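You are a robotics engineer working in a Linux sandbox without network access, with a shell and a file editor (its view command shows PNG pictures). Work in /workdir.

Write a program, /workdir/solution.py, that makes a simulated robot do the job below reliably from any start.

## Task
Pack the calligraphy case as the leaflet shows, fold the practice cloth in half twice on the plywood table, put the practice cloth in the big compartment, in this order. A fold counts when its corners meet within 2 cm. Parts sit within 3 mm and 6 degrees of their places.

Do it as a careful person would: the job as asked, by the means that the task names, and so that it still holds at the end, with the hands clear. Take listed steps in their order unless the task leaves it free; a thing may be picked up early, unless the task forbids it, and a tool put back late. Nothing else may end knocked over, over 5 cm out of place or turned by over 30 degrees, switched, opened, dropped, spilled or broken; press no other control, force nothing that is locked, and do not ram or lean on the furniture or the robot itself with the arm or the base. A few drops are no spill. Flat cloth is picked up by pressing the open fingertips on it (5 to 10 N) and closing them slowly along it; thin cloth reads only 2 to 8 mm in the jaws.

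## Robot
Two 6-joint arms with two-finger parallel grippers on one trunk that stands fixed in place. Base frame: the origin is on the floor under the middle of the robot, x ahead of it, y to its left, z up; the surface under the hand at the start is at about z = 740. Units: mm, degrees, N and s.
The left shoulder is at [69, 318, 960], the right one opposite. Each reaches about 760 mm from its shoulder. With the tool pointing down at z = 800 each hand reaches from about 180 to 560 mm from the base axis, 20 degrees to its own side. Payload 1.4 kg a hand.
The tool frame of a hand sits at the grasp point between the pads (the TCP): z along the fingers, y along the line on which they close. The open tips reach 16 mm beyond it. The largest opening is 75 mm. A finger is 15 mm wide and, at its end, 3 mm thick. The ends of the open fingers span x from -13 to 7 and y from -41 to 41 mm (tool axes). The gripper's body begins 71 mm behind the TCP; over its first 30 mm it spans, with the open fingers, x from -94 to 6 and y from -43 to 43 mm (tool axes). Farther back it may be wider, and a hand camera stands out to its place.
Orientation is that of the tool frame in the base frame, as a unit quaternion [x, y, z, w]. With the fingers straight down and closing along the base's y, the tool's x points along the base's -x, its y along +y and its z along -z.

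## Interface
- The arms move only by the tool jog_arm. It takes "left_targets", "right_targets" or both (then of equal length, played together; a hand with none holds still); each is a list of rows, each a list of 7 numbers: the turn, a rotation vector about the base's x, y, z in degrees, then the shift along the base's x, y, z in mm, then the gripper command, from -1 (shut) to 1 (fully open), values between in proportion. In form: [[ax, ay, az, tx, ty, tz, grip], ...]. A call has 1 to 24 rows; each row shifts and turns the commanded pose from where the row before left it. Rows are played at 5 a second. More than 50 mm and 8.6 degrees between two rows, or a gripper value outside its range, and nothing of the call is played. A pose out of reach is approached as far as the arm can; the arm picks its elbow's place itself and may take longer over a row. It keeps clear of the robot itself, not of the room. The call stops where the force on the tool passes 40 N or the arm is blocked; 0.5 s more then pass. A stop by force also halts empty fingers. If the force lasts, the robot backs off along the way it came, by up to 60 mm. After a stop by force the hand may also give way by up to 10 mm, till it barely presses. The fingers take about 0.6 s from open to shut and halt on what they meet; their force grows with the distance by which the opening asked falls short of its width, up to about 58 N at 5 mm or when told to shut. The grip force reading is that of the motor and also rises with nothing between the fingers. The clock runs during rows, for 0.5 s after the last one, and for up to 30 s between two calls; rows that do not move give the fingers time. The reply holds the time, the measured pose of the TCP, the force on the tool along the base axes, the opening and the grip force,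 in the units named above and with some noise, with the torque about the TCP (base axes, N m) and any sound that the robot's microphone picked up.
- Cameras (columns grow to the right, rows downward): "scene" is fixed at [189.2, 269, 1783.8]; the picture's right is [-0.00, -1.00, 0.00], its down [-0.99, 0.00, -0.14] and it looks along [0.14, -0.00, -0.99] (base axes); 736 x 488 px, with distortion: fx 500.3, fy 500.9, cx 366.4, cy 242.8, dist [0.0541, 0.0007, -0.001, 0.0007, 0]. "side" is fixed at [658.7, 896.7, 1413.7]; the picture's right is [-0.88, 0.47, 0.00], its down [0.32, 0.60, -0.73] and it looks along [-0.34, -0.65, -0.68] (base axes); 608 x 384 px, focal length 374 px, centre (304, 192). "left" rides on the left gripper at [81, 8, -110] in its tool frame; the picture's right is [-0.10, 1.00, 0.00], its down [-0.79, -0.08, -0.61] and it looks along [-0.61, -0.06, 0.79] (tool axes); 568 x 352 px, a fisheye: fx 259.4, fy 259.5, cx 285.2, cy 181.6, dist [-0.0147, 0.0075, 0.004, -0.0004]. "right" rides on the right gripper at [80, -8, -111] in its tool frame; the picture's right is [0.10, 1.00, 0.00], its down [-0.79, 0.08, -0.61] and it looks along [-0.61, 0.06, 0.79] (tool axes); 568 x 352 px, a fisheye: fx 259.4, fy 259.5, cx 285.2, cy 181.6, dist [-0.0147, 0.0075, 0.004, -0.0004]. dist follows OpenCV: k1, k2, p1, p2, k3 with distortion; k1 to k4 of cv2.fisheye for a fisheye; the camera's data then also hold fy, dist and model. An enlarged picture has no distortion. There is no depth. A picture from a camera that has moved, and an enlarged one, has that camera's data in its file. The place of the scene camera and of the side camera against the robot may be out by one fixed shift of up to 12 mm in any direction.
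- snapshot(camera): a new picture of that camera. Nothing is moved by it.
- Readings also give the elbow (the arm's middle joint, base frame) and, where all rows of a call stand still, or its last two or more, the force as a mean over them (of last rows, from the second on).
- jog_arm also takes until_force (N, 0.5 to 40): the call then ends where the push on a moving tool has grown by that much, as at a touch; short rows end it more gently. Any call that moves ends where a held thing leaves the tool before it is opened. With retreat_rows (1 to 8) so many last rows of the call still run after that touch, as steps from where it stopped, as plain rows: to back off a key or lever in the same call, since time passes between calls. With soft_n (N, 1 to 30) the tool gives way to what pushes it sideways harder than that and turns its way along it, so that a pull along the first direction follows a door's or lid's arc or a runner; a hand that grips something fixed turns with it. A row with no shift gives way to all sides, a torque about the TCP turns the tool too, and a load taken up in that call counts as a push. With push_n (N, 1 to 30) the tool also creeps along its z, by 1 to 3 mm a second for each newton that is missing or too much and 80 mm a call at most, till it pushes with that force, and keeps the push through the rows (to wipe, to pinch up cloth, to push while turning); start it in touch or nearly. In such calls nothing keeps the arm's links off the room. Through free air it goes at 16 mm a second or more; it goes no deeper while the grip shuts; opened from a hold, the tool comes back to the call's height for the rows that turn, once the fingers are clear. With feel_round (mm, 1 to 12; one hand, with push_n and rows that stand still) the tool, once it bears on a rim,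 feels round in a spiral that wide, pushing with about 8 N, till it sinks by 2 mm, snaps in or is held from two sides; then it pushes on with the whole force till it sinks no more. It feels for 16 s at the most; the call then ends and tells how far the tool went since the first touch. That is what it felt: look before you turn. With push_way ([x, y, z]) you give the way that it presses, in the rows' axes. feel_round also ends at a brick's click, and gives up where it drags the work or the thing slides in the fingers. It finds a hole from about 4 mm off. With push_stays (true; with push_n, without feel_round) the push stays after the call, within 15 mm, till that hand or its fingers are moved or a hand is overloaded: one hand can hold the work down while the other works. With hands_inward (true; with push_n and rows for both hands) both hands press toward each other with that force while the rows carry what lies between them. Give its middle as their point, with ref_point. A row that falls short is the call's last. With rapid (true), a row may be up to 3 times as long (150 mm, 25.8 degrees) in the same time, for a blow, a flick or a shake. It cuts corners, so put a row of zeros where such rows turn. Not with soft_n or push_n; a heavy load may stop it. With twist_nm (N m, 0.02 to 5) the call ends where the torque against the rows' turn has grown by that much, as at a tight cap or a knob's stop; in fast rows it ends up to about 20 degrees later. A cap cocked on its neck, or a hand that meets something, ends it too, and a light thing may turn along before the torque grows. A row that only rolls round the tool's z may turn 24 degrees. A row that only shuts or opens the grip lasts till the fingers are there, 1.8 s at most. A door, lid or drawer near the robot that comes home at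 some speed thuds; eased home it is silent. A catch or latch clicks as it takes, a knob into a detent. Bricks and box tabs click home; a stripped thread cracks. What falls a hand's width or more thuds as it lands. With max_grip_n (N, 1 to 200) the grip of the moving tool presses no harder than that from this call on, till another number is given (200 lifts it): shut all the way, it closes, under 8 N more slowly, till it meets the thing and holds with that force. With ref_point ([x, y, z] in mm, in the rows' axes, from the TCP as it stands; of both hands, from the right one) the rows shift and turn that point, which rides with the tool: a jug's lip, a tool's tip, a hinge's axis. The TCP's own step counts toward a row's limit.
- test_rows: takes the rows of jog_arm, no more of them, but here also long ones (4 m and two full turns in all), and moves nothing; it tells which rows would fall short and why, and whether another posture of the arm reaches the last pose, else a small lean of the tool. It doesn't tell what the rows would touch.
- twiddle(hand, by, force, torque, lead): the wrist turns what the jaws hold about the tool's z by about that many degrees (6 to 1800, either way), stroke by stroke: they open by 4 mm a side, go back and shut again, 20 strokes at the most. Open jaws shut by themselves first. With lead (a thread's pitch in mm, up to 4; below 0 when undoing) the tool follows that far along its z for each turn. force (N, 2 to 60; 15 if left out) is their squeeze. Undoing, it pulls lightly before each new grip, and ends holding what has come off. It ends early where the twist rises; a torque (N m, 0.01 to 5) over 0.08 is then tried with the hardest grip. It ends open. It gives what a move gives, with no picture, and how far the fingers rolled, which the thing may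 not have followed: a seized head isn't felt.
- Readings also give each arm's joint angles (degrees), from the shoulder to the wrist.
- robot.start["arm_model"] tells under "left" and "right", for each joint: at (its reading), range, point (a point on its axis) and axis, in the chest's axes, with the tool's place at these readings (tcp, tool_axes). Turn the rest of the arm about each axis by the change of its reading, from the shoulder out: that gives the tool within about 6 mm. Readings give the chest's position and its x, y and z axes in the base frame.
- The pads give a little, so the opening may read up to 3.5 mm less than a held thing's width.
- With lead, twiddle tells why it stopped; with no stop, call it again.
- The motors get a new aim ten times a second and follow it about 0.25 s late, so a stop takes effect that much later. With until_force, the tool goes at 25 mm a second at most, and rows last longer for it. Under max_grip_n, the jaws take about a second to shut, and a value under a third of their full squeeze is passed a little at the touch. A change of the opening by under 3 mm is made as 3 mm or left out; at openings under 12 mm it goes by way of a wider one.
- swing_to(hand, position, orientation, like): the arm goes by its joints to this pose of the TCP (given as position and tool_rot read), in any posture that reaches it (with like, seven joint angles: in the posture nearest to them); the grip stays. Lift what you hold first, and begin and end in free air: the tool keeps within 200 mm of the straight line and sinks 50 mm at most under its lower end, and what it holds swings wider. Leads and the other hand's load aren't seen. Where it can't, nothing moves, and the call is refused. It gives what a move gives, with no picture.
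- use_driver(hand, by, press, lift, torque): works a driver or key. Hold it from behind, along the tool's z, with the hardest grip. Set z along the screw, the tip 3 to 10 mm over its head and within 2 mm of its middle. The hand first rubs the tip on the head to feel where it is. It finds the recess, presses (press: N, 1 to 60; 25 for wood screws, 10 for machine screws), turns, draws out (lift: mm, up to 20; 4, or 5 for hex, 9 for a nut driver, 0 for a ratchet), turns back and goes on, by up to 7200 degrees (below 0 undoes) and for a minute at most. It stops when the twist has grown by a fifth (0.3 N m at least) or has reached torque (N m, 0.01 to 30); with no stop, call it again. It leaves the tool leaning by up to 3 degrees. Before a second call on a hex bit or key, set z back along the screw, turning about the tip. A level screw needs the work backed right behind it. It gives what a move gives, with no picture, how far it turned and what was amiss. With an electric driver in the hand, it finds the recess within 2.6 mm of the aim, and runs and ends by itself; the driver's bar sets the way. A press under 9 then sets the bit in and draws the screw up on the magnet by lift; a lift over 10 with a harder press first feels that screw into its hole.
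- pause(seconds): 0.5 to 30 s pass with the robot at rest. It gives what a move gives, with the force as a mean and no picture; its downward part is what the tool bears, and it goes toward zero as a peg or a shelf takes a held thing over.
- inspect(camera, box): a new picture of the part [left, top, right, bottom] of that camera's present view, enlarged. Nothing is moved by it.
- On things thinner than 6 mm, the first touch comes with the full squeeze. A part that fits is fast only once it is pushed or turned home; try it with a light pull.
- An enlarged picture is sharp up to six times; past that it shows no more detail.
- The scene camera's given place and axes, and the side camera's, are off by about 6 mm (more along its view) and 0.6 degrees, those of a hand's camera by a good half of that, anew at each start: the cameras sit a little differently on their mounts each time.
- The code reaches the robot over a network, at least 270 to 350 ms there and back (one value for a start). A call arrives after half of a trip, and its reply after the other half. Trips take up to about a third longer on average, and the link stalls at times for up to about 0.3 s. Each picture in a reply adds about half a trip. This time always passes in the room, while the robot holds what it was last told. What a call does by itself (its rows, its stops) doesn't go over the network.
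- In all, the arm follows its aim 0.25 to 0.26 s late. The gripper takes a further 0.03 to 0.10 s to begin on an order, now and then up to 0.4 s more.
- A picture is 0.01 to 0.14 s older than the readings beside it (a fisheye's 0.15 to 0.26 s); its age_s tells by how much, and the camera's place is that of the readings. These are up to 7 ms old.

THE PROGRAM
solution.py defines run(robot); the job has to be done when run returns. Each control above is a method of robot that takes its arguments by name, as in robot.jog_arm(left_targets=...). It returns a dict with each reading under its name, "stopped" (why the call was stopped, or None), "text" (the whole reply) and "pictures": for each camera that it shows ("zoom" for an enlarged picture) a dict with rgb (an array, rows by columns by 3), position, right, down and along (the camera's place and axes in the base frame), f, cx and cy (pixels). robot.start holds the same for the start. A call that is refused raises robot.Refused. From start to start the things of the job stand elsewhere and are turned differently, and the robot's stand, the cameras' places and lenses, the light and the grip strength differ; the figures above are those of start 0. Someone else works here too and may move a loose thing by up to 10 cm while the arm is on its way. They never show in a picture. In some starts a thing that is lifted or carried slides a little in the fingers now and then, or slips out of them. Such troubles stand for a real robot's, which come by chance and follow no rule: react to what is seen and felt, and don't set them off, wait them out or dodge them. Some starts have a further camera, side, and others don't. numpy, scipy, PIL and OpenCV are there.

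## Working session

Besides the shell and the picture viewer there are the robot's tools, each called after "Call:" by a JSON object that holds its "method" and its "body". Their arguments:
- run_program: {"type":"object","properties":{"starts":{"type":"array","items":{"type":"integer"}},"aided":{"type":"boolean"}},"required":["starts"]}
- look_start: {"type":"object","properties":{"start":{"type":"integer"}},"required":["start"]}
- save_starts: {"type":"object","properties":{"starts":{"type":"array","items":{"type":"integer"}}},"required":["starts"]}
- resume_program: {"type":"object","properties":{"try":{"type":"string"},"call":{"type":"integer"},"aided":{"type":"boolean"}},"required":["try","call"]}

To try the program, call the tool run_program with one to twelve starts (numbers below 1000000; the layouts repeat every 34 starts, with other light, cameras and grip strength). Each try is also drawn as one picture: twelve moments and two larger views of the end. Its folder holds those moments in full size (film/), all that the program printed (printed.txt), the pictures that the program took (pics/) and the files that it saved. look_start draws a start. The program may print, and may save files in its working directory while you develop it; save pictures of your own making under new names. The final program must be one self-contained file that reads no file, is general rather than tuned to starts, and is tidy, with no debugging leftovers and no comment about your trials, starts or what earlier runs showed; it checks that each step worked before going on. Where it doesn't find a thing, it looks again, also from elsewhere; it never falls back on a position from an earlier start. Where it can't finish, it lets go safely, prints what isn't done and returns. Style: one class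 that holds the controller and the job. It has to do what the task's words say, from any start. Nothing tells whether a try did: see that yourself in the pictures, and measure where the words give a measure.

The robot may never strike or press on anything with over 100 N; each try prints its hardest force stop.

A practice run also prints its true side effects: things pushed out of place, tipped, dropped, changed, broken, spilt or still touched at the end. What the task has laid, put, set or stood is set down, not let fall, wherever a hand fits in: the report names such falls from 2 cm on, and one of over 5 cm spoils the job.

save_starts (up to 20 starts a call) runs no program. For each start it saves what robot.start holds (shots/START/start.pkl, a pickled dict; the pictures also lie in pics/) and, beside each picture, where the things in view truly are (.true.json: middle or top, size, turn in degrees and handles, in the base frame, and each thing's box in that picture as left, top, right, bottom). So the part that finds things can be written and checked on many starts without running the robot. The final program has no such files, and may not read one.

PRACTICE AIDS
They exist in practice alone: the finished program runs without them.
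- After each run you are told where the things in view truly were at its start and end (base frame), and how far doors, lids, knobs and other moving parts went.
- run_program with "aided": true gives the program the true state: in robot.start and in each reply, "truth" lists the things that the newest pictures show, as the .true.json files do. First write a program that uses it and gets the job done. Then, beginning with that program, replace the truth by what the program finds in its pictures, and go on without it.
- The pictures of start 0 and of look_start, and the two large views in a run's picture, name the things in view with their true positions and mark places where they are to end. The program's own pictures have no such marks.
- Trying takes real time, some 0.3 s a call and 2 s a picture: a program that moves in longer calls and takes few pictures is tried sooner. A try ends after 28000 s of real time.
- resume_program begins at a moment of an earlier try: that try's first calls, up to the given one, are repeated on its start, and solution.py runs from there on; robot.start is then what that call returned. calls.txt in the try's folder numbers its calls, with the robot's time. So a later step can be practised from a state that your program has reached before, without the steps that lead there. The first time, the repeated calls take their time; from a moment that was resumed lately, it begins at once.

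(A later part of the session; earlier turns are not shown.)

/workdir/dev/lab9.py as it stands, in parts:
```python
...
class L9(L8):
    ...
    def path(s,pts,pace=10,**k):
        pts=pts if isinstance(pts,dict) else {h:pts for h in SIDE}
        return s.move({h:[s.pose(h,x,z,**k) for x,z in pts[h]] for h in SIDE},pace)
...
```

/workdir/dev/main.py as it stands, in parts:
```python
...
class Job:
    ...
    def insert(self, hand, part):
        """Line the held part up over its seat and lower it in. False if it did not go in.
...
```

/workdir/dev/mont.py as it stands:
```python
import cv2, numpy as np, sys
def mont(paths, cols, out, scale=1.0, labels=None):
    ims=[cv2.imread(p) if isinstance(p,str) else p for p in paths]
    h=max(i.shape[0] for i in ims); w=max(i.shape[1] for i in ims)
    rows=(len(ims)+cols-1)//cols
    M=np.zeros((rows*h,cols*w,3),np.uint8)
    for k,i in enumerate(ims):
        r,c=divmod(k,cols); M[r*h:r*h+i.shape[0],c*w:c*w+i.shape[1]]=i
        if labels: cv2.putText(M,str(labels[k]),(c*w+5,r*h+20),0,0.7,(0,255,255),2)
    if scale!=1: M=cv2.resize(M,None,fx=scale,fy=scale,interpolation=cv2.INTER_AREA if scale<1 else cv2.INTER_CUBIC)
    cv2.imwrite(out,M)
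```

```bash
cd /workdir; for s in 3 71 37 105; do echo == $s; grep '##' runs/031_start$s/log.txt | cut -c13- | cut -c1-200; done
```

```text
== 3
## f1 pinch (50, 10) gaps L,R [2.3, 2.3] ab [150,148,154,151]
## f1 hang [155,149,159,150] [[7,0],[10,0]] lean {'l': ['[20,5]', '[10,-5]', '[20,-5]'], 'r': ['[-30,5]', '[-20,5]', '[-10,0]']}
## even D12 E60 {} hang [[3,1],[9,0]] early [[16,1],[11,0]] end [[18,1],[7,0]] edge [3,-6,1,21]
## even D25 E60 {} hang [[12,2],[11,1]] early [[22,1],[14,0]] end [[24,0],[8,-1]] edge [-3,-6,2,21]
## even D5 E60 {} hang [[12,2],[0,0]] early [[15,2],[5,1]] end [[15,1],[5,1]] edge [5,-6,-1,20]
## even D12 E60 {'roll': 30} a pose is out of the left arm's reach
## even D12 E60 {'roll': -25} a pose is out of the right arm's reach
## even D12 E60 {'wide': 7} hang [[20,4],[8,2]] early [[21,3],[14,3]] end [[22,3],[13,3]] edge [-1,-6,6,20]
## even D12 E60 {'wide': -15} hang [[1,4],[15,4]] early [[34,4],[16,2]] end [[32,2],[14,2]] edge [-10,-8,6,22]
## even D12 E20 {} hang [[11,3],[3,4]] early [[25,3],[12,2]] end [[25,3],[13,3]] edge [-4,-6,6,20]
## even D12 E60 {} hang [[11,4],[10,3]] early [[21,4],[13,2]] end [[22,4],[14,3]] edge [-2,-7,6,19]
## f1 free [[21,5],[12,4]]
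## f2 pinch (66, 12) gaps L,R [11.1, 3.6] ab [112,103,121,109]
## f2 pinch (66, 12) gaps L,R [10.5, 2.9] ab [89,104,121,97]
## f2 pinch (66, 12) gaps L,R [3.4, 3.5] ab [84,94,113,90]
## f2 hang [88,109,132,107] [[11,23],[-42,-12],[-31,17]] lean {'l': ['[0,-30]', '[0,-30]', '[0,-30]'], 'r': ['[0,35]', '[0,35]', '[0,35]']}
## even D12 E60 {} hang [[13,23],[-39,-12],[-26,18]] early [[-18,21],[-3,-9],[-15,19]] end [[-15,21],[29,-8],[-12,21]] edge [21,18,-22,7]
## even D25 E60 {} hang [[7,26],[-41,-12],[-29,22]] early [[-16,21],[-3,-12],[-12,20]] end [[-16,22],[27,-11],[-12,21]] edge [18,14,-24,3]
## even D12 E60 {'roll': 30} hang [[12,30],[1,-7],[-25,25]] early [[-20,27],[26,-10],[-7,22]] end [[-20,26],[27,-6],[-8,24]] edge [15,3,-31,-4]
## even D12 E60 {'roll': 42} hang [[14,36],[4,-3],[-23,28]] early [[-20,29],[25,-6],[-8,24]] end [[-19,27],[28,-6],[-6,26]] edge [6,-7,-40,-12]
## even D12 E60 {'wide': 6} hang [[4,27],[-38,-8],[-24,24]] early [[-18,24],[-2,-12],[-19,21]] end [[-18,25],[23,-11],[-14,22]] edge [14,10,-26,-3]
## even D12 E20 {} hang [[1,27],[-9,-6],[-25,23]] early [[-20,25],[-12,-8],[-20,20]] end [[-16,26],[3,-8],[-12,23]] edge [13,9,-5,-2]
## even D12 E60 {} hang [[-1,26],[-34,-9],[-15,20]] early [[-18,26],[-2,-9],[-17,24]] end [[-17,27],[23,-10],[-14,25]] edge [13,10,-26,-3]
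## f2 free [[-18,27],[23,-10],[-13,25]]
== 71
## f1 pinch (50, 10) gaps L,R [2.3, 2.6] ab [148,149,152,151]
## f1 hang [153,152,160,147] [[17,3],[5,2]] lean {'l': ['[20,5]', '[10,-5]', '[20,-5]'], 'r': ['[-29,10]', '[-20,5]', '[-10,0]']}
## even D12 E60 {} hang [[12,3],[8,1]] early [[23,1],[13,0]] end [[26,-2],[4,-2]] edge [-5,-7,-3,21]
## even D25 E60 {} hang [[10,3],[8,1]] early [[25,1],[8,-1]] end [[25,-1],[5,-1]] edge [-5,-6,-1,20]
## even D5 E60 {} hang [[9,2],[6,1]] early [[17,2],[6,0]] end [[19,2],[4,0]] edge [2,-7,-3,21]
## even D12 E60 {'roll': 30} a pose is out of the left arm's reach
## even D12 E60 {'roll': -25} a pose is out of the right arm's reach
## even D12 E60 {'wide': 7} hang [[14,5],[27,3]] early [[20,4],[14,2]] end [[21,4],[9,3]] edge [-1,-8,1,20]
## even D12 E60 {'wide': -15} hang [[2,4],[10,1]] early [[38,3],[12,-1]] end [[34,-1],[7,-3]] edge [-12,-7,-1,21]
## even D12 E20 {} hang [[11,4],[17,3]] early [[21,3],[19,3]] end [[24,2],[7,0]] edge [-4,-8,-1,20]
## even D12 E60 {} hang [[14,2],[9,1]] early [[20,2],[10,2]] end [[21,3],[6,1]] edge [0,-8,-2,20]
## f1 free [[21,2],[6,1]]
## f2 pinch (66, 12) gaps L,R [4.1, 3.2] ab [88,122,122,88]
## f2 hang [86,137,139,90] [[17,18],[-10,6],[-13,3]] lean {'l': ['[0,-35]', '[0,-35]', '[0,-35]'], 'r': ['[9,30]', '[0,30]', '[0,30]']}
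## steep {'left': -10, 'right': -10} 0 hang [[15,17],[-15,6],[-16,2]] early [[4,15],[15,3],[1,1]] end [[3,16],[14,1],[2,-1]] edge [4,5,-7,7]
## steep {'left': 0, 'right': 0} 0 hang [[12,15],[-17,2],[-23,2]] early [[3,14],[13,0],[2,-3]] end [[3,15],[15,0],[5,-3]] edge [12,10,0,15]
## steep {'left': 10, 'right': 10} 0 hang [[14,14],[-17,0],[-23,0]] early [[2,15],[15,1],[6,-3]] end [[1,15],[15,-2],[7,-4]] edge [28,22,14,29]
## steep {'left': 20, 'right': 20} 0 hang [[15,15],[-18,0],[-24,2]] early [[3,14],[49,-1],[37,-2]] end [[3,15],[49,-1],[39,-3]] edge [36,0,-10,39]
## steep {'left': 0, 'right': 0} 10 hang [[18,13],[-15,-1],[-18,-2]] early [[3,15],[43,-2],[34,-8]] end [[0,16],[45,-2],[37,-8]] edge [29,-8,-16,29]
## steep {'left': 30, 'right': 30} 0 hang [[17,14],[-19,1],[-22,-3]] early [[1,16],[48,1],[38,-4]] end [[0,17],[48,1],[39,-4]] edge [48,9,0,48]
## steep {'left': 15, 'right': 15} 0 hang [[8,14],[-8,4],[-29,-3]] early [[4,15],[47,-1],[38,-8]] end [[2,16],[46,-1],[39,-7]] edge [29,-8,-15,31]
## f2 free [[4,15],[45,-2],[36,-7]]
== 37
## f1 pinch (50, 10) gaps L,R [2.2, 2.2] ab [132,135,167,168]
## f1 hang [137,131,175,166] [[4,-1],[15,-1]] lean {'l': ['[20,5]', '[0,0]', '[20,-5]'], 'r': ['[-40,0]', '[-19,15]', '[-10,5]']}
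## steep {'left': -10, 'right': -10} 0 hang [[11,-1],[17,-1]] early [[-18,-2],[-31,-3]] end [[-12,2],[-22,1]] edge [5,-3,-25,-7]
## steep {'left': 0, 'right': 0} 0 hang [[5,1],[4,0]] early [[-33,0],[-38,-2]] end [[-26,6],[-26,5]] edge [30,7,-19,3]
## steep {'left': 10, 'right': 10} 0 hang [[14,1],[4,0]] early [[-25,1],[-35,-1]] end [[-26,2],[-35,0]] edge [37,21,-13,12]
## steep {'left': 20, 'right': 20} 0 hang [[23,1],[9,1]] early [[-25,-1],[-35,-1]] end [[-26,0],[-37,0]] edge [49,33,-4,22]
## steep {'left': 0, 'right': 0} 10 hang [[13,1],[7,0]] early [[-25,1],[-34,-1]] end [[-25,1],[-35,0]] edge [38,20,-14,13]
## steep {'left': -10, 'right': -10} 15 hang [[12,1],[8,0]] early [[-20,2],[-30,0]] end [[-20,2],[-32,1]] edge [19,12,-19,-1]
## steep {'left': 5, 'right': 5} 0 hang [[13,1],[7,0]] early [[-28,-1],[-36,-1]] end [[-24,2],[-32,1]] edge [30,12,-19,6]
## steep {'left': -12, 'right': -17} 0 hang [[14,1],[5,0]] early [[-16,1],[-28,-2]] end [[-12,2],[-18,4]] edge [-1,-9,-27,-13]
## steep {'left': -20, 'right': -30} 0 hang [[7,1],[4,1]] early [[-10,2],[-21,1]] end [[-6,5],[-7,6]] edge [-8,-22,-29,-14]
## steep {'left': -24, 'right': -35} 0 hang [[16,2],[2,1]] early [[-7,3],[-13,2]] end [[2,7],[-1,6]] edge [-17,-27,-28,-15]
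## f1 free [[1,7],[-1,6]]
## f2 pinch (66, 12) gaps L,R [3.4, 3.1] ab [104,104,130,104]
## f2 hang [105,116,142,108] [[15,-5],[-14,3],[-22,12]] lean {'l': ['[0,-30]', '[0,-30]', '[0,-30]'], 'r': ['[8,35]', '[0,35]', '[0,35]']}
## steep {'left': -10, 'right': -10} 0 hang [[4,-8],[-12,2],[-21,14]] early [[3,-5],[31,-1],[1,12]] end [[5,-5],[31,-3],[2,12]] edge [-10,-7,-36,-5]
## steep {'left': 0, 'right': 0} 0 hang [[7,-8],[-5,5],[-11,19]] early [[5,-5],[31,3],[2,18]] end [[6,-3],[31,-1],[0,20]] edge [-7,-1,-32,-1]
## steep {'left': 10, 'right': 10} 0 hang [[4,-8],[-9,6],[-16,20]] early [[3,-6],[31,2],[2,19]] end [[3,-4],[31,0],[0,20]] edge [5,8,-23,8]
## steep {'left': 20, 'right': 20} 0 hang [[5,-8],[-10,6],[-17,19]] early [[3,-6],[32,1],[3,18]] end [[3,-5],[32,-1],[1,18]] edge [16,18,-13,19]
## steep {'left': 0, 'right': 0} 10 hang [[3,-8],[-13,5],[-23,18]] early [[4,-6],[30,2],[1,18]] end [[5,-6],[30,-1],[0,19]] edge [3,8,-22,8]
## steep {'left': 30, 'right': 30} 0 hang [[3,-8],[-14,6],[-22,19]] early [[-1,-6],[32,2],[4,19]] end [[3,-7],[31,0],[2,19]] edge [27,28,-1,30]
## steep {'left': 15, 'right': 15} 0 hang [[4,-9],[-8,5],[-18,20]] early [[2,-8],[31,1],[0,20]] end [[3,-8],[31,0],[-1,20]] edge [9,13,-19,12]
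## f2 free [[2,-7],[31,0],[0,20]]
== 105
## f1 pinch (50, 10) gaps L,R [2.4, 2.4] ab [136,133,165,166]
## f1 hang [135,132,175,168] [[11,3],[6,2]] lean {'l': ['[10,10]', '[10,0]', '[20,-5]'], 'r': ['[-40,5]', '[-20,10]', '[-10,5]']}
## steep {'left': -10, 'right': -10} 0 hang [[6,2],[9,0]] early [[-30,0],[-35,1]] end [[-5,-2],[-24,-2]] edge [-1,1,-23,-6]
## steep {'left': 0, 'right': 0} 0 hang [[1,2],[1,1]] early [[-24,1],[-30,0]] end [[-24,1],[-32,1]] edge [27,10,-21,4]
## steep {'left': 10, 'right': 10} 0 hang [[5,3],[5,1]] early [[-26,0],[-38,0]] end [[-27,-1],[-39,-1]] edge [40,26,-13,13]
## steep {'left': 20, 'right': 20} 0 hang [[4,2],[5,1]] early [[-26,0],[-40,0]] end [[-27,-1],[-39,-1]] edge [51,34,-5,23]
## steep {'left': 0, 'right': 0} 10 hang [[4,2],[4,1]] early [[-19,0],[-28,-1]] end [[-18,0],[-31,-1]] edge [30,19,-12,12]
## steep {'left': -10, 'right': -10} 15 hang [[3,2],[7,1]] early [[-18,2],[-19,1]] end [[-15,3],[-26,1]] edge [23,16,-11,8]
## steep {'left': 5, 'right': 5} 0 hang [[5,3],[3,1]] early [[-24,2],[-32,2]] end [[-23,1],[-33,1]] edge [33,16,-16,11]
## steep {'left': -11, 'right': -18} 0 hang [[21,2],[0,2]] early [[-11,1],[-22,0]] end [[-11,1],[-24,1]] edge [4,-6,-29,-8]
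## steep {'left': -19, 'right': -34} 0 hang [[18,4],[3,2]] early [[5,5],[-2,3]] end [[4,6],[-4,3]] edge [-11,-23,-26,-7]
## f1 free [[3,6],[-4,4]]
## f2 pinch (66, 12) gaps L,R [10.8, 3.1] ab [118,102,114,115]
## f2 pinch (66, 12) gaps L,R [10.8, 3.1] ab [110,89,108,111]
## f2 pinch (66, 12) gaps L,R [3.5, 3.1] ab [98,86,107,104]
## f2 hang [105,88,118,112] [[-2,24],[-23,1],[-43,17]] lean {'l': ['[0,-30]', '[-9,-30]', '[9,-30]'], 'r': ['[0,35]', '[9,30]', '[-9,30]']}
## even D12 E60 {} hang [[-2,24],[-24,0],[-43,16]] early [[-4,22],[-9,-5],[-77,4]] end [[-10,24],[-3,-8],[-58,-4]] edge [2,49,-6,-9]
## even D25 E60 {} hang [[4,27],[-10,0],[-42,-3]] early [[-5,24],[-5,-7],[-61,0]] end [[-10,25],[-1,-10],[-55,-5]] edge [3,47,-7,-8]
## even D12 E60 {'roll': 30} hang [[3,29],[-24,1],[-51,-1]] early [[-8,28],[-3,2],[-76,-1]] end [[-11,30],[-3,2],[-69,7]] edge [-10,47,-19,-22]
## even D12 E60 {'roll': 42} a pose is out of the left arm's reach
## even D12 E60 {'wide': 6} hang [[2,31],[-13,5],[-42,-4]] early [[-8,28],[-10,-3],[-83,4]] end [[-11,28],[-8,-4],[-78,-3]] edge [1,67,-3,-11]
## even D12 E20 {} hang [[1,29],[-14,0],[-37,-2]] early [[-7,29],[-16,-1],[-94,4]] end [[-14,31],[-13,-3],[-77,2]] edge [0,62,-2,-15]
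## even D12 E60 {} hang [[-1,32],[-13,2],[-40,4]] early [[-8,27],[-10,-7],[-78,5]] end [[-12,28],[-9,-8],[-67,-1]] edge [3,57,-1,-10]
## f2 free [[-13,28],[-9,-8],[-68,0]]
```

```bash
cd /workdir; ls runs/031_start3 | head -80 | tr '\n' ' '; cat dev/m.py; cat dev/lab.py | head -60
```

```text
calls.pkl calls.txt ck_142_f1.pkl ck_284_f2.pkl film film.png log.txt pics printed.txt solution.py x00_f1shut_left.png x01_f1shut_right.png x02_f1early_left.png x03_f1early_right.png x04_f1early_left.png x05_f1early_right.png x06_f1early_left.png x07_f1early_right.png x08_f1early_left.png x09_f1early_right.png x10_f1early_left.png x11_f1early_right.png x12_f1early_left.png x13_f1early_right.png x14_f1early_left.png x15_f1early_right.png x16_f1.png x17_f2shut_left.png x18_f2shut_right.png x19_f2shut_left.png x20_f2shut_right.png x21_f2shut_left.png x22_f2shut_right.png x23_f2early_left.png x24_f2early_right.png x25_f2early_left.png x26_f2early_right.png x27_f2early_left.png x28_f2early_right.png x29_f2early_left.png x30_f2early_right.png x31_f2early_left.png x32_f2early_right.png x33_f2early_left.png x34_f2early_right.png x35_f2early_left.png x36_f2early_right.png x37_f2.png import sys,glob,os; sys.path.insert(0,'/workdir/dev')
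from mont import mont
fs=[f for a in sys.argv[3:] for f in sorted(glob.glob(a))]
mont(fs,int(sys.argv[1]),'/workdir/view/a.png',float(sys.argv[2]),[os.path.basename(f)[:-4] for f in fs])
from trace_ import *
import re
def start_number(): return int(re.search(r'start(\d+)',os.getcwd()).group(1))
BALLS=np.array([(0,0,0,22),(-22,0,-38,36),(-44,0,-92,62),(81,0,-110,24),(40,0,-105,14)],float)
def balls(hand,T):
    F=chain(hand,backward(hand,T)); e,b,w=(origin(F[k]) for k in(2,3,4))
    P=np.concatenate([np.stack([e+t*(b-e) for t in(0,.25,.5,.75,1)]+[w],-2),apply(T,BALLS[:,:3])],-2)
    return P,np.r_[55,45,45,45,55,55,BALLS[:,3]]
def tip(point,yaw,tilt):
    T=hand_pose(np.zeros(3),yaw,tilt); return shift(point)@lift(5.6*np.abs(T[...,2,0]))@T@lift(-16)
TILTS=np.arange(-40,41,5)
class Lab(Job):
    shots=0
    def setup(s):
        for hand in SIDE: s.swing(hand, forward(hand, PARKED * [SIDE[hand], 1, 1, 1, 1, 1]))
        s.find_furniture()
        c=s.true('calligraphy case',s.robot.start['truth']); 
        s.tw=s.case.pose@inverse(shift([*c['centre'][:2],740])) if c else s.case.pose@inverse(shift([*(np.array(s.true('big compartment')['top'][:2])-(0,95)),740]))
        for h in ('right','left'): s.calibrate(h); s.park(h,20)
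    def true(s,name,t=None):
        x=[x for x in (t or STATE.truth) if x['name']==name]; return x[0] if x else None
    def corners(s): return apply(s.tw,s.true('practice cloth')['own_corners'])
    def shot(s,tag,centre=None,width=600,cam='scene'):
        if cam=='scene': p=s.scene_view(centre,width).picture
        elif cam=='side':
            if 'side' not in s.robot.start['pictures']: return
            L=s.robot.start['pictures']['side']; X_=apply(inverse(camera_pose(L)),centre); size=np.array(L['rgb'].shape[1::-1]); box=size*min(1,width*L['f']/X_[2]/size[0]); c=np.clip(pixels(L,X_)-box/2,0,size-box)
            p=s.robot.inspect(camera='side',box=np.r_[c,c+box].astype(int).tolist())['pictures']['zoom']
        else: p=s.robot.snapshot(camera=cam)['pictures'][cam]
        cv2.imwrite(f'x{s.shots:02d}_{tag}.png',p['rgb'][:,:,::-1]); s.shots+=1
        c=s.true('practice cloth')
        if c and cam in('scene','left'): log('CLOTH',tag,s.corners().round().astype(int).tolist(),c.get('lies_open'),c['top_z'])
    def note(s,r): s.last=r; return Job.note(s,r)
    def options(s,hand,C,y,field,level):
        spin,tilt=grid((90,-90),TILTS); T=C@tip((0,y,0),spin,tilt); extra=0
        if not level:
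            bearing=turn(Z,heading(apply(C,(0,y,0))-shoulder(hand))); lean=np.array([0,8,16,24,-10,-20]); P=shift(apply(C,(0,y,0)))@bearing
            T=(P@turn(Y,-lean)@inverse(P))[:,None]@T; extra=(lean[:,None]/8)**2
        else: T=T[None]
        pts,keep=hand_points(40); pts=pts[pts[:,2]<-50]
        m=np.minimum(s.reach_margin(hand,T),s.reach_margin(hand,lift(15)@T)); room=headroom(field,apply(T,pts)).min(-1)
        cost=np.where((m>3)&(room>10),(tilt/12)**2+np.maximum(0,10-m)+extra,np.inf); k=cost.argmin(0); n=np.arange(len(spin))
        return T[k,n],cost[k,n]
    def pair(s,C,half,field,level=False):
        """cost[spinL,spinR], poses"""
        (TL,cl),(TR,cr)=s.options('left',C,half,field,level),s.options('right',C,-half,field,level)
        PL,r=balls('left',TL); PR,_=balls('right',TR)
        d=(norm(PL[:,None,:,None]-PR[None,:,None,:])-r[:,None]-r).min((2,3)); n=len(TILTS)
        c=np.nan_to_num(cl[:,None]+cr+np.where(d>15,np.maximum(0,40-d)/3,np.inf),nan=np.inf,posinf=np.inf)
        out={}
        for a in(0,1):
            for b in(0,1):
                cc=c[a*n:a*n+n,b*n:b*n+n]; i,j=np.unravel_index(cc.argmin(),cc.shape); out[a,b]=cc[i,j],{'left':TL[a*n+i],'right':TR[b*n+j]},(TILTS[i],TILTS[j])
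        return out
    def field(s): return np.maximum(height_field([s.case,s.board,s.rails,s.leaflet]),widened(height_field([s.trunk]),14))
    def choreo(s,frames,half):
        F=s.field(); P=[s.pair(C,half,F,k==0) for k,C in enumerate(frames)]
        key=min(P[0],key=lambda k:sum(p[k][0] for p in P))
        return sum(p[key][0] for p in P),[p[key][1] for p in P],(key,[tuple(map(int,p[key][2])) for p in P])
    def press(s,hands,force):
```

```bash
cd /workdir; cat dev/lab3.py dev/lab5.py dev/lab6.py dev/lab7.py; cat src/70_cloth.py src/38_cloth_model.py
```

```text
from lab import *
class Lab3(Lab):
    pinch=Job.pinch; postures=Job.postures
    def c(s,tag):
        s.robot.snapshot(camera='scene'); c=s.true('practice cloth')
        if c: C=s.corners(); log('CLOTH',tag,C.round().astype(int).tolist(),c.get('lies_open'),c['top_z'],'gaps',[a.gap for a in s.arms.values()],'tips',[apply(s.tool(h),16*UP).round().tolist() for h in SIDE]); return C
    def rub(s,hands,gap,force):
        t=STATE.t; Job.rub(s,hands,gap,force); s.c('shut'); log('rub dt',round(STATE.t-t,1))
        for h in hands: s.shot(s.stage+'shut_'+h,cam=h)
    def carry2(s,plan,tag):
        n=len(plan.paths['left']); P=plan.paths; log('PLAN',tag,round(plan.cost),{h:[(int(heading(-T[:3,0])),int(angle_between(T[:3,2],-UP))) for T in P[h][::3]] for h in SIDE})
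        s.c('up')
        s.move({h:P[h][2:3] for h in SIDE},14); s.c('half')
        for h in SIDE: s.shot(tag+'half_'+h,cam=h)
        s.move({h:P[h][3:n-4] for h in SIDE},14); s.robot.pause(seconds=1); s.c('hang'); s.shot(tag+'hang',origin(s.tool('left')+s.tool('right'))/2-70*UP,600,'side')
        s.move({h:P[h][n-4:] for h in SIDE},10); s.c('down')
        s.let_go(SIDE); s.c('free')
    def see(s,tag,near,yaw=0):
        c=s.find_cloth(near,yaw); log('SEEN',tag,'frame',origin(c.frame).round(),round(heading(c.frame[:3,0]),1),'size',c.size.round(),'area',round(c.area/343/274,3),c.corners[...,:2].round().reshape(4,2).tolist())
        s.shot(tag,origin(c.frame),480); C=s.corners()
        if tag=='f1': log('RESULT f1',[apply(inverse(c.frame),C[b])[:2].round()-apply(inverse(c.frame),C[a])[:2].round() for a,b in((0,3),(1,2))])
        elif tag!='flat': log('RESULT',tag,'spread',round(norm(C[:,None]-C).max()),(C-C.mean(0))[:,:2].round().tolist())
        return c
    def setup(s):
        Lab.setup(s)
        from world import world
        for p,q in zip(s.parts,world(s.robot.start['truth'],s.tw).parts): p.pose=q.pose
from lab3 import *
def xy(v): return np.round(np.array(v)[...,:2]).astype(int).tolist()
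def flatz(P,z=741): return np.array(P)*(1,1,0)+(0,0,z)
def doubling(A,E,L,hold,base=0):
    """closed-finger frames: A pinch edge, E open edge at the end"""
    hang=L-hold; top=[lift(hang+14)@A@shift((hold+20,0,0)),E@shift((-8,0,hang+14))]
    spin=heading((inverse(A)@E)[:3,X]); steps=np.linspace(0,1,2+int(max(abs(spin)/15,norm(origin(top[1]-top[0]))/70)))[:,None]
    car=shift(origin(top[0])+steps*origin(top[1]-top[0])-origin(A))@A@turn(Z,spin*steps[:,0]); lay=L/2+22
    return [A@shift((hold,0,25)),A@shift((hold+20,0,hang/2)),*car,E@shift((lay/2,0,hang+6-lay/2)),E@shift((lay,0,hang+4-lay)),E@shift((lay*.6+hold*.4,0,(hang-lay)*.8+10)),E@shift((hold+14,0,32)),E@shift((hold,0,14+base)),E@shift((hold,0,5+base))]
class Lab5(Lab3):
    def rub3(s,hands,gap,force,slide):
        for _ in range(4):
            steps=2+int(max(abs(s.arms[h].gap-gap) for h in hands)/6); closed=np.r_[np.zeros(4),np.linspace(0,1,steps),1]; rows=np.arange(len(closed)); cmds={}; grips={}
            for h in hands:
                arm=s.arms[h]; lead=backward(h,arm.command)-arm.q; pressing=-np.degrees(force*levers(h,arm.q,16*UP)/1000/STIFFNESS)
                leads=lead+np.outer(np.minimum((rows+1)/3,1),pressing-lead); way=backward(h,shift(np.outer(closed*(arm.gap-gap),slide))@forward(h,arm.q))
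                fr=np.clip((way-arm.q)/.5,-1,1)*LEADS[1]*.8
                cmds[h]=lift(0.3*(rows%2))@forward(h,way+leads+fr); grips[h]=np.clip((arm.gap+(gap-arm.gap)*closed)/37.5-1,-1,1)
            if s.send(cmds,grips): return
    def tips(s): return np.array([apply(s.tool(h),16*UP) for h in ('right','left')])
    def grab(s,tag,A,span,gap,flap,force,frames,slide=1):
        plan=s.duet(np.array([A@shift((flap+gap/2,0,0)),*frames]),span)
        if not np.isfinite(plan.cost): log('NO PLAN',tag); raise RuntimeError('no plan '+tag)
        P={h:np.array(p) for h,p in plan.paths.items()}; poses={h:P[h][0] for h in P}
        log('PLAN',tag,round(plan.cost),{h:[(int(heading(-T[:3,0])),int(angle_between(T[:3,2],-UP))) for T in P[h][::3]] for h in SIDE})
        for h,T in s.apart(poses,80).items(): s.travel(h,T,gap); s.look(h)
        s.move({h:[s.raised(h,T,35),lift(18)@T,lift(8)@T] for h,T in poses.items()},10,learn=True); s.move(poses,4)
        s.rub3(poses,0,force,A[:3,0]/2*slide); C=s.c(tag+' shut'); t=s.tips()
        s.move({h:[lift(2)@s.tool(h),P[h][1]] for h in P},8); U=s.c(tag+' up')
        log('GRAB',tag,gap,flap,force,'gaps',[s.arms[h].gap for h in('right','left')],'tips shut',xy(apply(inverse(A),t)),'corners up',apply(inverse(A),U).round().astype(int).tolist())
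        for h in P: s.shot(tag+'up_'+h,cam=h)
        return P
    def drop(s,tag,E,gap,force,slide=1):
        C=s.c(tag+' down'); t=s.tips()
        for h in SIDE: s.shot(tag+'down_'+h,cam=h)
        s.rub3(SIDE,gap,force,E[:3,0]/2*slide); O=s.c(tag+' open'); t1=s.tips()
        for h in SIDE: s.shot(tag+'open_'+h,cam=h)
        poses={h:s.tool(h) for h in SIDE}; clear=s.apart(poses,80)
        s.move({h:[lift(6)@T,s.raised(h,T,40),clear[h]] for h,T in poses.items()},12); F=s.c(tag+' free'); I=inverse(E)
        log('DROP',tag,gap,force,'tips',xy(apply(I,t)),xy(apply(I,t1)),'corners down',xy(apply(I,C)),'open',xy(apply(I,O)),'free',xy(apply(I,F)),'z',F[:,2].round().tolist())
    def double(s,tag,A,E,L,span,gap,flap,force,rel,bottom,base=0):
        P=s.grab(tag,A,span,gap,flap,force,doubling(A,E,L,gap+flap,base))
        s.move({h:P[h][2:-6] for h in P},16); s.robot.pause(seconds=1); s.c(tag+' hang'); s.shot(tag+'hang',s.tips().mean(0)-150*UP,700,'side')
        s.move({h:P[h][-6:-4] for h in P},12); C=s.c(tag+' laid')
        for h in P: s.shot(tag+'laid_'+h,cam=h)
        s.shot(tag+'laid',origin(E),600); B=bottom(C); E2=crease_between(*flatz(B)); D=E2@inverse(E)
        log('LAID',tag,'corners',apply(inverse(E),C).round().astype(int).tolist(),'turn',round(heading(D[:3,0]),1))
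        s.move({h:D@P[h][-4:-2] for h in P},10); s.c(tag+' near')
        for h in P: s.shot(tag+'near_'+h,cam=h)
        s.move({h:D@P[h][-2:] for h in P},6); s.drop(tag,E2,*rel); return E2
    def rub3(s,hands,gap,force,slide):
        def pressed(h,n):
            arm=s.arms[h]; lev=levers(h,arm.q,16*UP); lead=backward(h,arm.command)-arm.q
            want=-np.degrees(force*lev/1000/STIFFNESS)+np.where(lev>0,LEADS[0],LEADS[1])*np.minimum(np.abs(lev)/60,1)
            return lift(0.3*(np.arange(n)%2))@forward(h,arm.q+lead+np.outer(np.minimum((np.arange(n)+1)/3,1),want-lead))
        z0=s.tips()[:,2]; s.send({h:pressed(h,4) for h in hands}); z1=s.tips()[:,2]
        for _ in range(4):
            steps=2+int(max(abs(s.arms[h].gap-gap) for h in hands)/6); closed=np.r_[np.zeros(2),np.linspace(0,1,steps),1]
            if s.send({h:pressed(h,len(closed)) for h in hands},{h:np.clip((s.arms[h].gap+(gap-s.arms[h].gap)*closed)/37.5-1,-1,1) for h in hands}): break
        log('PRESS z',z0.round(1),z1.round(1),s.tips()[:,2].round(1),'roll',[round(90-angle_between(s.tool(h)[:3,1],UP),1) for h in('right','left')])
def opening(j,gap,rows=3):
    for _ in range(3):
        if j.send({h:np.repeat(j.arms[h].command[None],rows+1,0) for h in SIDE},{h:np.r_[np.linspace(j.arms[h].grip,gap/37.5-1,rows+1)[1:],gap/37.5-1] for h in SIDE}): break
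from lab5 import *
def swept(A,B):
    spin=heading((inverse(A)@B)[:3,X]); steps=np.linspace(0,1,2+int(max(abs(spin)/15,norm(origin(B-A))/70)))[:,None]
    return shift(steps*origin(B-A)+origin(A))@shift(-origin(A))@A@turn(Z,spin*steps[:,0])
def at(F,*xz): return [F@shift((x,0,z)) for x,z in xz]
class L6(Lab5):
    def grab(s,tag,A,span,gap,flap,force,frames,rise):
        F=A@shift((flap+gap/2,0,0)); plan=s.duet(np.array([F,F@shift((8,0,25+rise)),*frames]),span)
        if not np.isfinite(plan.cost): raise RuntimeError('no plan '+tag)
        P={h:np.array(p) for h,p in plan.paths.items()}; poses={h:P[h][0] for h in P}
        log('PLAN',tag,round(plan.cost),{h:[(int(heading(-T[:3,0])),int(angle_between(T[:3,2],-UP))) for T in P[h][::3]] for h in SIDE})
        for h,T in s.apart(poses,80).items(): s.travel(h,T,gap); s.look(h)
        s.move({h:[s.raised(h,T,35),lift(18)@T,lift(8)@T] for h,T in poses.items()},10,learn=True); s.move(poses,4)
        s.rub3(poses,7 if rise else 0,force,0); C=s.c(tag+' shut')
        if rise: s.move({h:lift(rise)@s.tool(h) for h in P},4); opening(s,0,2)
        s.move({h:[lift(2)@s.tool(h),P[h][1]] for h in P},8); U=s.c(tag+' up')
        for h in P: s.shot(tag+'up_'+h,cam=h)
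        log('GRAB',tag,(gap,flap,force,rise),[s.arms[h].gap for h in('right','left')],'z',U[:,2].round().tolist())
        return {h:P[h][2:] for h in P}
    def free(s,gap):
        opening(s,gap); poses={h:s.tool(h) for h in SIDE}; clear=s.apart(poses,80); s.move({h:[s.raised(h,T,40),clear[h]] for h,T in poses.items()},12)
    def double(s,tag,A,E,span,h,pin,bottom,x0,base):
        gap,flap,force,rise=pin; lay=h/2+25
        fr=[*at(A,(70,h/2)),*swept(*at(A,(70,h+40)),*at(E,(-55,h+35))),*at(E,(25,h-14),(lay/2+12,h-3-lay/2),(lay,h+8-lay),(.3*h,.4*h),(35,65),(x0-10,34+base),(x0,10+base))]
        P=s.grab(tag,A,span,gap,flap,force,fr,rise)
        s.move({k:P[k][:-7] for k in P},20); s.robot.pause(seconds=1); G=s.c(tag+' hang'); t=s.tips(); s.shot(tag+'hang',t.mean(0)-120*UP,600,'side')
        log('HANG',tag,(t[:,2].mean()-G[:,2]).round().tolist())
        s.move({k:P[k][-7:-4] for k in P},12); C=s.c(tag+' laid')
        for k in P: s.shot(tag+'laid_'+k,cam=k)
        s.shot(tag+'laid',origin(E),600); E2=crease_between(*flatz(bottom(C))); D=E2@inverse(E); I=inverse(E2)
        log('LAID',tag,xy(apply(inverse(E),C)),'turn',round(heading(D[:3,0]),1))
        s.move({k:D@P[k][-4:-1] for k in P},10); N=s.c(tag+' near')
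        for k in P: s.shot(tag+'near_'+k,cam=k)
        s.move({k:D@P[k][-1:] for k in P},6); W=s.c(tag+' down'); t=s.tips()
        for k in P: s.shot(tag+'down_'+k,cam=k)
        s.free(30); F=s.c(tag+' free')
        log('DROP',tag,'tips',xy(apply(I,t)),'near',xy(apply(I,N)),'down',xy(apply(I,W)),'free',xy(apply(I,F)))
        return E2
    def fold1(j,pin,x0):
        cx,cy=origin(j.case.pose)[:2]; c=j.find_cloth(origin(j.case.pose)+(16,359,0)); K=c.corners; j.c('flat')
        A=crease_between(K[0,0],K[0,1]); span=norm(K[0,1]-K[0,0])-28
        E=shift((max(cx-165,225)+118,cy+420,741))@turn(Z,-60)
        j.E1=j.double('f1',A,E,span,290,pin,lambda C:C[[2,3]],x0,0); j.see('f1',apply(j.E1,(80,0,0)),-60); checkpoint(j,'half')
    def fold2(j,pin,x0):
        cx,cy=origin(j.case.pose)[:2]; c=j.find_cloth(apply(j.E1,(80,0,0)),-60); j.c('half'); C=j.corners(); I=inverse(j.E1); Q=apply(I,C[[1,2]]); w=c.size[0]
        pair=apply(j.E1,(Q[:,0].max(),Q[:,1].max(),2)); u=unit(c.corners[1,0]-c.corners[0,0]); span=max(118,w-40); A=crease_between(pair+(span+28)*u,pair)
        E=shift((max(cx-150,260),cy+188+150,741)); h=274-pin[0]-pin[1]
        def bottom(C): p=C[[0,3]].mean(0); return [p-(span+28)*E[:3,1],p]
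        j.E2=j.double('f2',A,E,span,h,pin,bottom,x0,5); j.span=span; j.see('f2',apply(j.E2,(60,0,0)),0); checkpoint(j,'quarter')
    def stow(j,gap,force,rf):
        j.c('quarter'); C=j.corners(); Q=apply(inverse(j.E2),C); st=apply(j.E2,(Q[:,0].max(),Q[:,1].min(),5)); span=j.span; A=crease_between(st-(span+28)*j.E2[:3,1],st)
        E=j.case.pose@shift((-30,95,5)); fr=[*swept(*at(A,(50,115)),*at(E,(50,115))),*at(E,(35,60),(15,32),(0,12))]
        P=j.grab('c',A,span,gap,5,force,fr,0)
        j.move({h:P[h][:-3] for h in P},14); j.c('c hang'); j.shot('chang',j.tips().mean(0)-40*UP,400,'side')
        j.move({h:P[h][-3:] for h in P},10); j.c('c down')
        if rf: j.rub3(SIDE,gap-4,rf,0)
        j.free(gap-4 if rf else 40); j.see('end',apply(E,(30,0,0)),0)
def guard(robot,work):
    j=L6(Recorder(robot)); STATE.job=j
    try: work(j)
    except Exception as e: log(traceback.format_exc()); print('FAILED',repr(e)[:100])
from lab6 import *
def rel(F,C): Q=apply(inverse(F),C); return xy(Q)
class L7(L6):
    def lay(s,tag,F,E,d,span,h,gap,force,drag,z,steps=3,flap=None):
        """F crease frame, E last frame, d direction of laying along x"""
        far=h+drag; tail=[(-d*k*drag/steps,z) for k in range(steps,-1,-1)]
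        fr=[lift(h/2)@F,*swept(lift(h+38)@F,E@shift((-d*(far+15),0,h+30))),*at(E,(-d*(far+5),h+12),(-d*(far-30),h-12),(-d*(drag+h/2-10),h/2-2),*tail)]
        P=s.grab(tag,F@shift((-gap/2,0,0)),span,gap,0,force,fr,0); n=len(tail)
        log('SHUT',tag,rel(F,s.shut),'tips',rel(F,s.shut_tips))
        s.move({k:P[k][:-n-3] for k in P},18); s.robot.pause(seconds=1); G=s.c(tag+' hang'); t=s.tips(); s.shot(tag+'hang',t.mean(0)-80*UP,500,'side')
        log('HANG',tag,(t[:,2].mean()-G[:,2]).round().tolist(),rel(shift(t.mean(0))@shift(-origin(E))@E,G))
        s.move({k:P[k][-n-3:-n] for k in P},10); C=s.c(tag+' half'); log('STEP',tag,rel(E,C))
        for k in P: s.shot(tag+'half_'+k,cam=k)
        for i in range(n):
            s.move({k:P[k][len(P[k])-n+i] for k in P},10); C=s.c(tag+' step'); log('STEP',tag,rel(E,C),'tips',rel(E,s.tips()))
        for k in P: s.shot(tag+'down_'+k,cam=k)
        s.free(30); C=s.c(tag+' free'); log('FREE',tag,rel(E,C),'spread',round(norm(C[:,None]-C).max()))
    def grab(s,tag,A,span,gap,flap,force,frames,rise):
        F=A@shift((flap+gap/2,0,0)); plan=s.duet(np.array([F,lift(25)@F,*frames]),span)
        if not np.isfinite(plan.cost): raise RuntimeError('no plan '+tag)
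        P={h:np.array(p) for h,p in plan.paths.items()}; poses={h:P[h][0] for h in P}
        log('PLAN',tag,round(plan.cost),{h:[(int(heading(-T[:3,0])),int(angle_between(T[:3,2],-UP))) for T in P[h][::3]] for h in SIDE})
        for attempt in range(3):
            for h,T in s.apart(poses,80).items(): s.travel(h,T,gap); s.look(h)
            s.move({h:[s.raised(h,T,35),lift(18)@T,lift(8)@T] for h,T in poses.items()},10,learn=True); s.move(poses,4)
            s.rub3(poses,0,force,0); s.shut=s.c(tag+' shut'); s.shut_tips=s.tips()
            for h in P: s.shot(tag+'shut_'+h,cam=h)
            s.move({h:[lift(2)@s.tool(h),P[h][1]] for h in P},8); U=s.c(tag+' up')
            log('GRAB',tag,(gap,force),[s.arms[h].gap for h in('right','left')])
            if min(a.gap for a in s.arms.values())>.5: break
            s.move({h:lift(2)@poses[h] for h in P},6); s.rub3(SIDE,gap,4,0); s.free(gap)
        return {h:P[h][2:] for h in P}
    def fold1(j,gap,force,drag=60,th=-80):
        cx,cy=origin(j.case.pose)[:2]; c=j.find_cloth(origin(j.case.pose)+(16,359,0)); K=c.corners; j.c('flat')
        F=crease_between(K[:,0].mean(0),K[:,1].mean(0)); span=norm(K[0,1]-K[0,0])-32; s_,c_=abs(np.sin(np.radians(th))),np.cos(np.radians(th))
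        j.H=shift((max(cx-170,215)+(274*s_+171*c_)/2,cy+188+22+(274*c_+171*s_)/2,741))@turn(Z,th); j.th=th
        j.lay('f1',F,j.H@shift((72,0,0)),1,span,172-gap/2,gap,force,drag,9); j.see('f1',origin(j.H),th); checkpoint(j,'half')
    def fold2(j,gap,force,inset,drag=70):
        cx,cy=origin(j.case.pose)[:2]; c=j.find_cloth(origin(j.H),j.th); K=c.corners; u=unit(K[1].mean(0)-K[0].mean(0))
        left,right=K[0].mean(0)+inset*u,K[1].mean(0)-20*u; span=norm(left-right); F=lift(2)@crease_between(right,left); j.span=span
        j.E2=shift((max(cx-165,245),cy+188+140,741)); log('SPAN',span)
        j.lay('f2',F,j.E2,-1,span,142-gap/2,gap,force,drag,13); j.see('f2',apply(j.E2,(55,0,0)),0); checkpoint(j,'quarter')
    def stow(j,gap,force,out,drag=50):
        c=j.find_cloth(apply(j.E2,(55,0,0)),0); K=c.corners; S=crease_between(K[0,0],K[0,1]); span=norm(K[0,0]-K[0,1])-42
        F=lift(2)@S@shift((gap/2-out,0,0)); j.E3=j.case.pose@shift((-70,95,5)); h=c.size[0]-gap+out+8; log('SPAN',span,h)
        j.lay('c',F,j.E3,-1,span,h,gap,force,drag,13,2); j.see('end',apply(j.E3,(55,0,0)),0)
def guard(robot,work):
    j=L7(Recorder(robot)); STATE.job=j
    try: work(j)
    except Exception as e: log(traceback.format_exc()); print('FAILED',repr(e)[:100])

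    # ----------------------------------------------------------------------------------- the cloth

    def postures(self, hand, end, spin, field, pinched=None):
        """The best tool poses for a hand at its end of a crease, with their costs and tilts.

        To pinch, both fingertips lie level. Later the hand may roll about the crease.
        """
        tilt, roll = grid(np.arange(-45, 46, 5), [0] if pinched is None else np.arange(-60, 61, 10))
        T = end @ turn(Y, roll) @ fingertips(spin, tilt)
        margin = np.minimum(self.reach_margin(hand, T), self.reach_margin(hand, lift(12) @ T))
        points, keep_off = hand_points(0, 75 if pinched is None else 30)
        room = (headroom(field, apply(T, points)) - keep_off)[:, points[:, 2] < 5].min(1)
        cost = ((tilt / 20) ** 2 + ((tilt - (pinched or 0)) / 15) ** 2 + (roll / 15) ** 2
                + np.maximum(0, 9 - margin) + np.maximum(0, 6 - room))
        best = np.flatnonzero((margin > 2.5) & (room > 0))
        best = best[cost[best].argsort()[:50]]
        return Record(poses=T[best], costs=cost[best], tilts=tilt[best])

    def duet(self, frames, span):
        """The cheapest paths on which the hands, span apart, hold a crease through its frames."""
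        field = np.maximum(self.obstacles(), widened(height_field([self.trunk]), 12))
        best = Record(cost=np.inf)
        for spins in zip(*grid((90, -90), (90, -90))):
            plan, pinched = Record(cost=0, paths={hand: [] for hand in SIDE}), [None, None]
            for frame in frames:
                left, right = both = [
                    self.postures(hand, frame @ shift((0, SIDE[hand] * span / 2, 0)), spin, field, tilt)
                    for hand, spin, tilt in zip(SIDE, spins, pinched)]
                room = clearance(left.poses, right.poses)
                costs = left.costs[:, None] + right.costs + np.maximum(0, 35 - room) / 2
                costs[~(room > 8)] = np.inf
                plan.cost += costs.min(initial=np.inf) * (3 if pinched[0] is None else 1)
                if plan.cost >= best.cost:
                    break
                chosen = np.unravel_index(costs.argmin(), costs.shape)
                for hand, options, k in zip(SIDE, both, chosen):
                    plan.paths[hand].append(options.poses[k])
                if pinched[0] is None:
                    pinched = [options.tilts[k] for options, k in zip(both, chosen)]
            best = min(best, plan, key=lambda plan: plan.cost)
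        return best

    def find_cloth(self, near, yaw=0):
        """Measure the cloth from above, with the arms out of the way."""
        for hand in SIDE:
            self.park(hand, 50)
        inside = near[1] < apply(self.case.pose, (0, 188, 0))[1]
        blanked = [self.leaflet, *self.bodies(self.case if inside else None)]
        return cloth_shape(cloth_outline(self.scene_view(near, 800), near, self.table, blanked), yaw)

    def rub(self, hands, gap, force):
        """Bring the fingers slowly to a gap while their tips press down."""
        for _ in range(4):
            steps = 2 + int(max(abs(self.arms[hand].gap - gap) for hand in hands) / 6)
            closed = np.r_[np.zeros(4), np.linspace(0, 1, steps), 1]
            rows, commands, grips = np.arange(len(closed)), {}, {}
            for hand in hands:
                arm = self.arms[hand]
                lead = backward(hand, arm.command) - arm.q
                pressing = -np.degrees(force * levers(hand, arm.q, 16 * UP) / 1000 / STIFFNESS)
                leads = lead + np.outer(np.minimum((rows + 1) / 3, 1), pressing - lead)
                commands[hand] = lift(0.3 * (rows % 2)) @ forward(hand, arm.q + leads)
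                grips[hand] = np.clip((arm.gap + (gap - arm.gap) * closed) / 37.5 - 1, -1, 1)
            if self.send(commands, grips):
                return

    def apart(self, poses, height):
        """The hands' poses that much higher, and as much farther from each other."""
        away = unit((origin(poses['left'] - poses['right'])) * (1, 1, 0)) if len(poses) > 1 else 0 * UP
        return {hand: self.raised(hand, shift(SIDE[hand] * height / 2 * away) @ T, height)
                for hand, T in poses.items()}

    def pinch(self, poses, gap, force):
        """Pinch up the cloth at these tool poses and lift it a little."""
        for hand, T in self.apart(poses, 80).items():
            self.travel(hand, T, gap)
            self.look(hand)
        self.move({hand: [self.raised(hand, T, 35), lift(18) @ T, lift(8) @ T] for hand, T in poses.items()},
                  10, learn=True)
        self.move(poses, 4)
        self.rub(poses, 0, force)
        self.move({hand: [lift(2) @ self.tool(hand), self.raised(hand, T, 25)] for hand, T in poses.items()}, 8)

    def let_go(self, hands, gap=30):
        """Open the fingers and lift the hands off the cloth."""
        commands = {hand: np.repeat(self.arms[hand].command[None], 3, 0) for hand in hands}
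        while not self.send(commands, {hand: gap / 37.5 - 1 for hand in hands}):
            commands = {hand: np.repeat(self.arms[hand].command[None], 3, 0) for hand in hands}
        poses = {hand: self.tool(hand) for hand in hands}
        clear = self.apart(poses, 80)
        self.move({hand: [self.raised(hand, T, 30), clear[hand]] for hand, T in poses.items()}, 12)
# ------------------------------------------------------------------------------------------- cloth

CLOTH = np.array([343.0, 274.0])
INSET = 14.0


def fingertips(yaw, tilt):
    """The tool pose that has the lower edge of the fingertips at the origin."""
    T = hand_pose(np.zeros(3), yaw, tilt)
    return lift(5.6 * np.abs(T[..., 2, 0])) @ T @ lift(-16)


def clearance(left, right):
    """The room between the arms for each pair of tool poses, with balls standing for the links."""
    balls = []
    for hand, T in zip(SIDE, (left, right)):
        top, elbow, bend, wrist = map(origin, chain(hand, backward(hand, T))[1:5])
        arm = np.stack([top, (top + elbow) / 2, elbow, (elbow + bend) / 2, bend, wrist], -2)
        tool = apply(T, [(0, 0, 0), (-22, 0, -38), (-58, 0, -90), (-25, 0, -90), (81, 0, -110)])
        balls.append(np.concatenate([arm, tool], -2))
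    radii = np.array([70, 70, 84, 66, 80, 76, 20, 34, 50, 50, 44])
    return (norm(balls[0][:, None, :, None] - balls[1][:, None]) - radii[:, None] - radii).min((2, 3))


def draping(start, end, flap, side):
    """Frames of a crease that is lifted at one place and laid down at another.

    The crease runs along a frame's y. Its flaps, which are so long, come to lie on the given side
    of the last frame's x.
    """
    hung = [lift(flap + 10) @ start, end @ shift((side * (flap + 12), 0, flap + 10))]
    spin = heading((inverse(start) @ end)[:3, X])
    steps = np.linspace(0, 1, 2 + int(max(abs(spin) / 15, norm(origin(hung[1] - hung[0])) / 70)))[:, None]
    carried = (shift(origin(hung[0]) + steps * origin(hung[1] - hung[0]) - origin(start))
               @ start @ turn(Z, spin * steps[:, 0]))
    return np.array([start, *(lift(np.array([25, flap / 2])) @ start), *carried,
                     *(end @ shift([(side * out, 0, up) for out, up in
                                    ((0.7 * flap + 10, 0.7 * flap + 4), (0.35 * flap + 10, 0.35 * flap + 6),
                                     (14, 12), (0, 7))]))])


def cloth_outline(view, centre, table, blanked):
    """The points round the largest patch of the cloth's colour near a place."""
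    low = centre[:2] - 280
    tint = tints(plan_view(view, low, low + 560, TABLE + 4, 1.0)) - view.white
    red, blue, bright = np.moveaxis(cv2.GaussianBlur(tint, (3, 3), 0), -1, 0)
    mask = np.uint8((red < 0.3) & (np.abs(blue - 0.07) < 0.17) & (bright > -1))
    mask *= cover(np.zeros_like(mask), table - low, 1)
    for body in blanked:
        cover(mask, shadow(view, apply(body.pose, body.shape.points), TABLE + 4) - low, 0)
    for operation in (cv2.MORPH_CLOSE, cv2.MORPH_OPEN):
        mask = cv2.morphologyEx(mask, operation, np.ones((7, 7)))
    outlines, _ = cv2.findContours(mask, cv2.RETR_EXTERNAL, cv2.CHAIN_APPROX_NONE)
    return np.float32(low + max(outlines, key=cv2.contourArea, default=np.zeros((1, 1, 2)))[:, 0, ::-1])


def cloth_shape(points, yaw):
    """The rectangle round an outline, turned about by yaw, and the outline's corners.

    The corners are indexed by their side along the rectangle's x, then y, the lower first.
    """
    middle, _, angle = cv2.minAreaRect(points)
    frame = shift((*middle, TABLE + 1)) @ turn(Z, yaw + (angle - yaw + 45) % 90 - 45)
    points = np.c_[points, np.full(len(points), TABLE + 1)]
    flat = apply(inverse(frame), points)[:, :2]
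    corners = points[[[(flat @ (x, y)).argmax() for y in (-1, 1)] for x in (-1, 1)]]
    return Record(frame=frame, size=np.ptp(flat, axis=0), corners=corners,
                  area=cv2.contourArea(np.float32(flat)))


def crease_between(right, left):
    return shift((right + left) / 2) @ turn(Z, heading(left - right) - 90)
```

```bash
cd /workdir; python - <<'E'
import sys,glob; sys.path.insert(0,'dev')
from mont import mont
fs=[]
for s in (3,37,71,105):
    fs+= [sorted(glob.glob(f'runs/031_start{s}/x*f2shut_left.png'))[0], sorted(glob.glob(f'runs/031_start{s}/x*f2early_left.png'))[0], sorted(glob.glob(f'runs/031_start{s}/x*_f2.png'))[0]]
mont(fs,3,'view/a.png',1.0,[f[9:-4] for f in fs])
E
```

```text
(no output)
```

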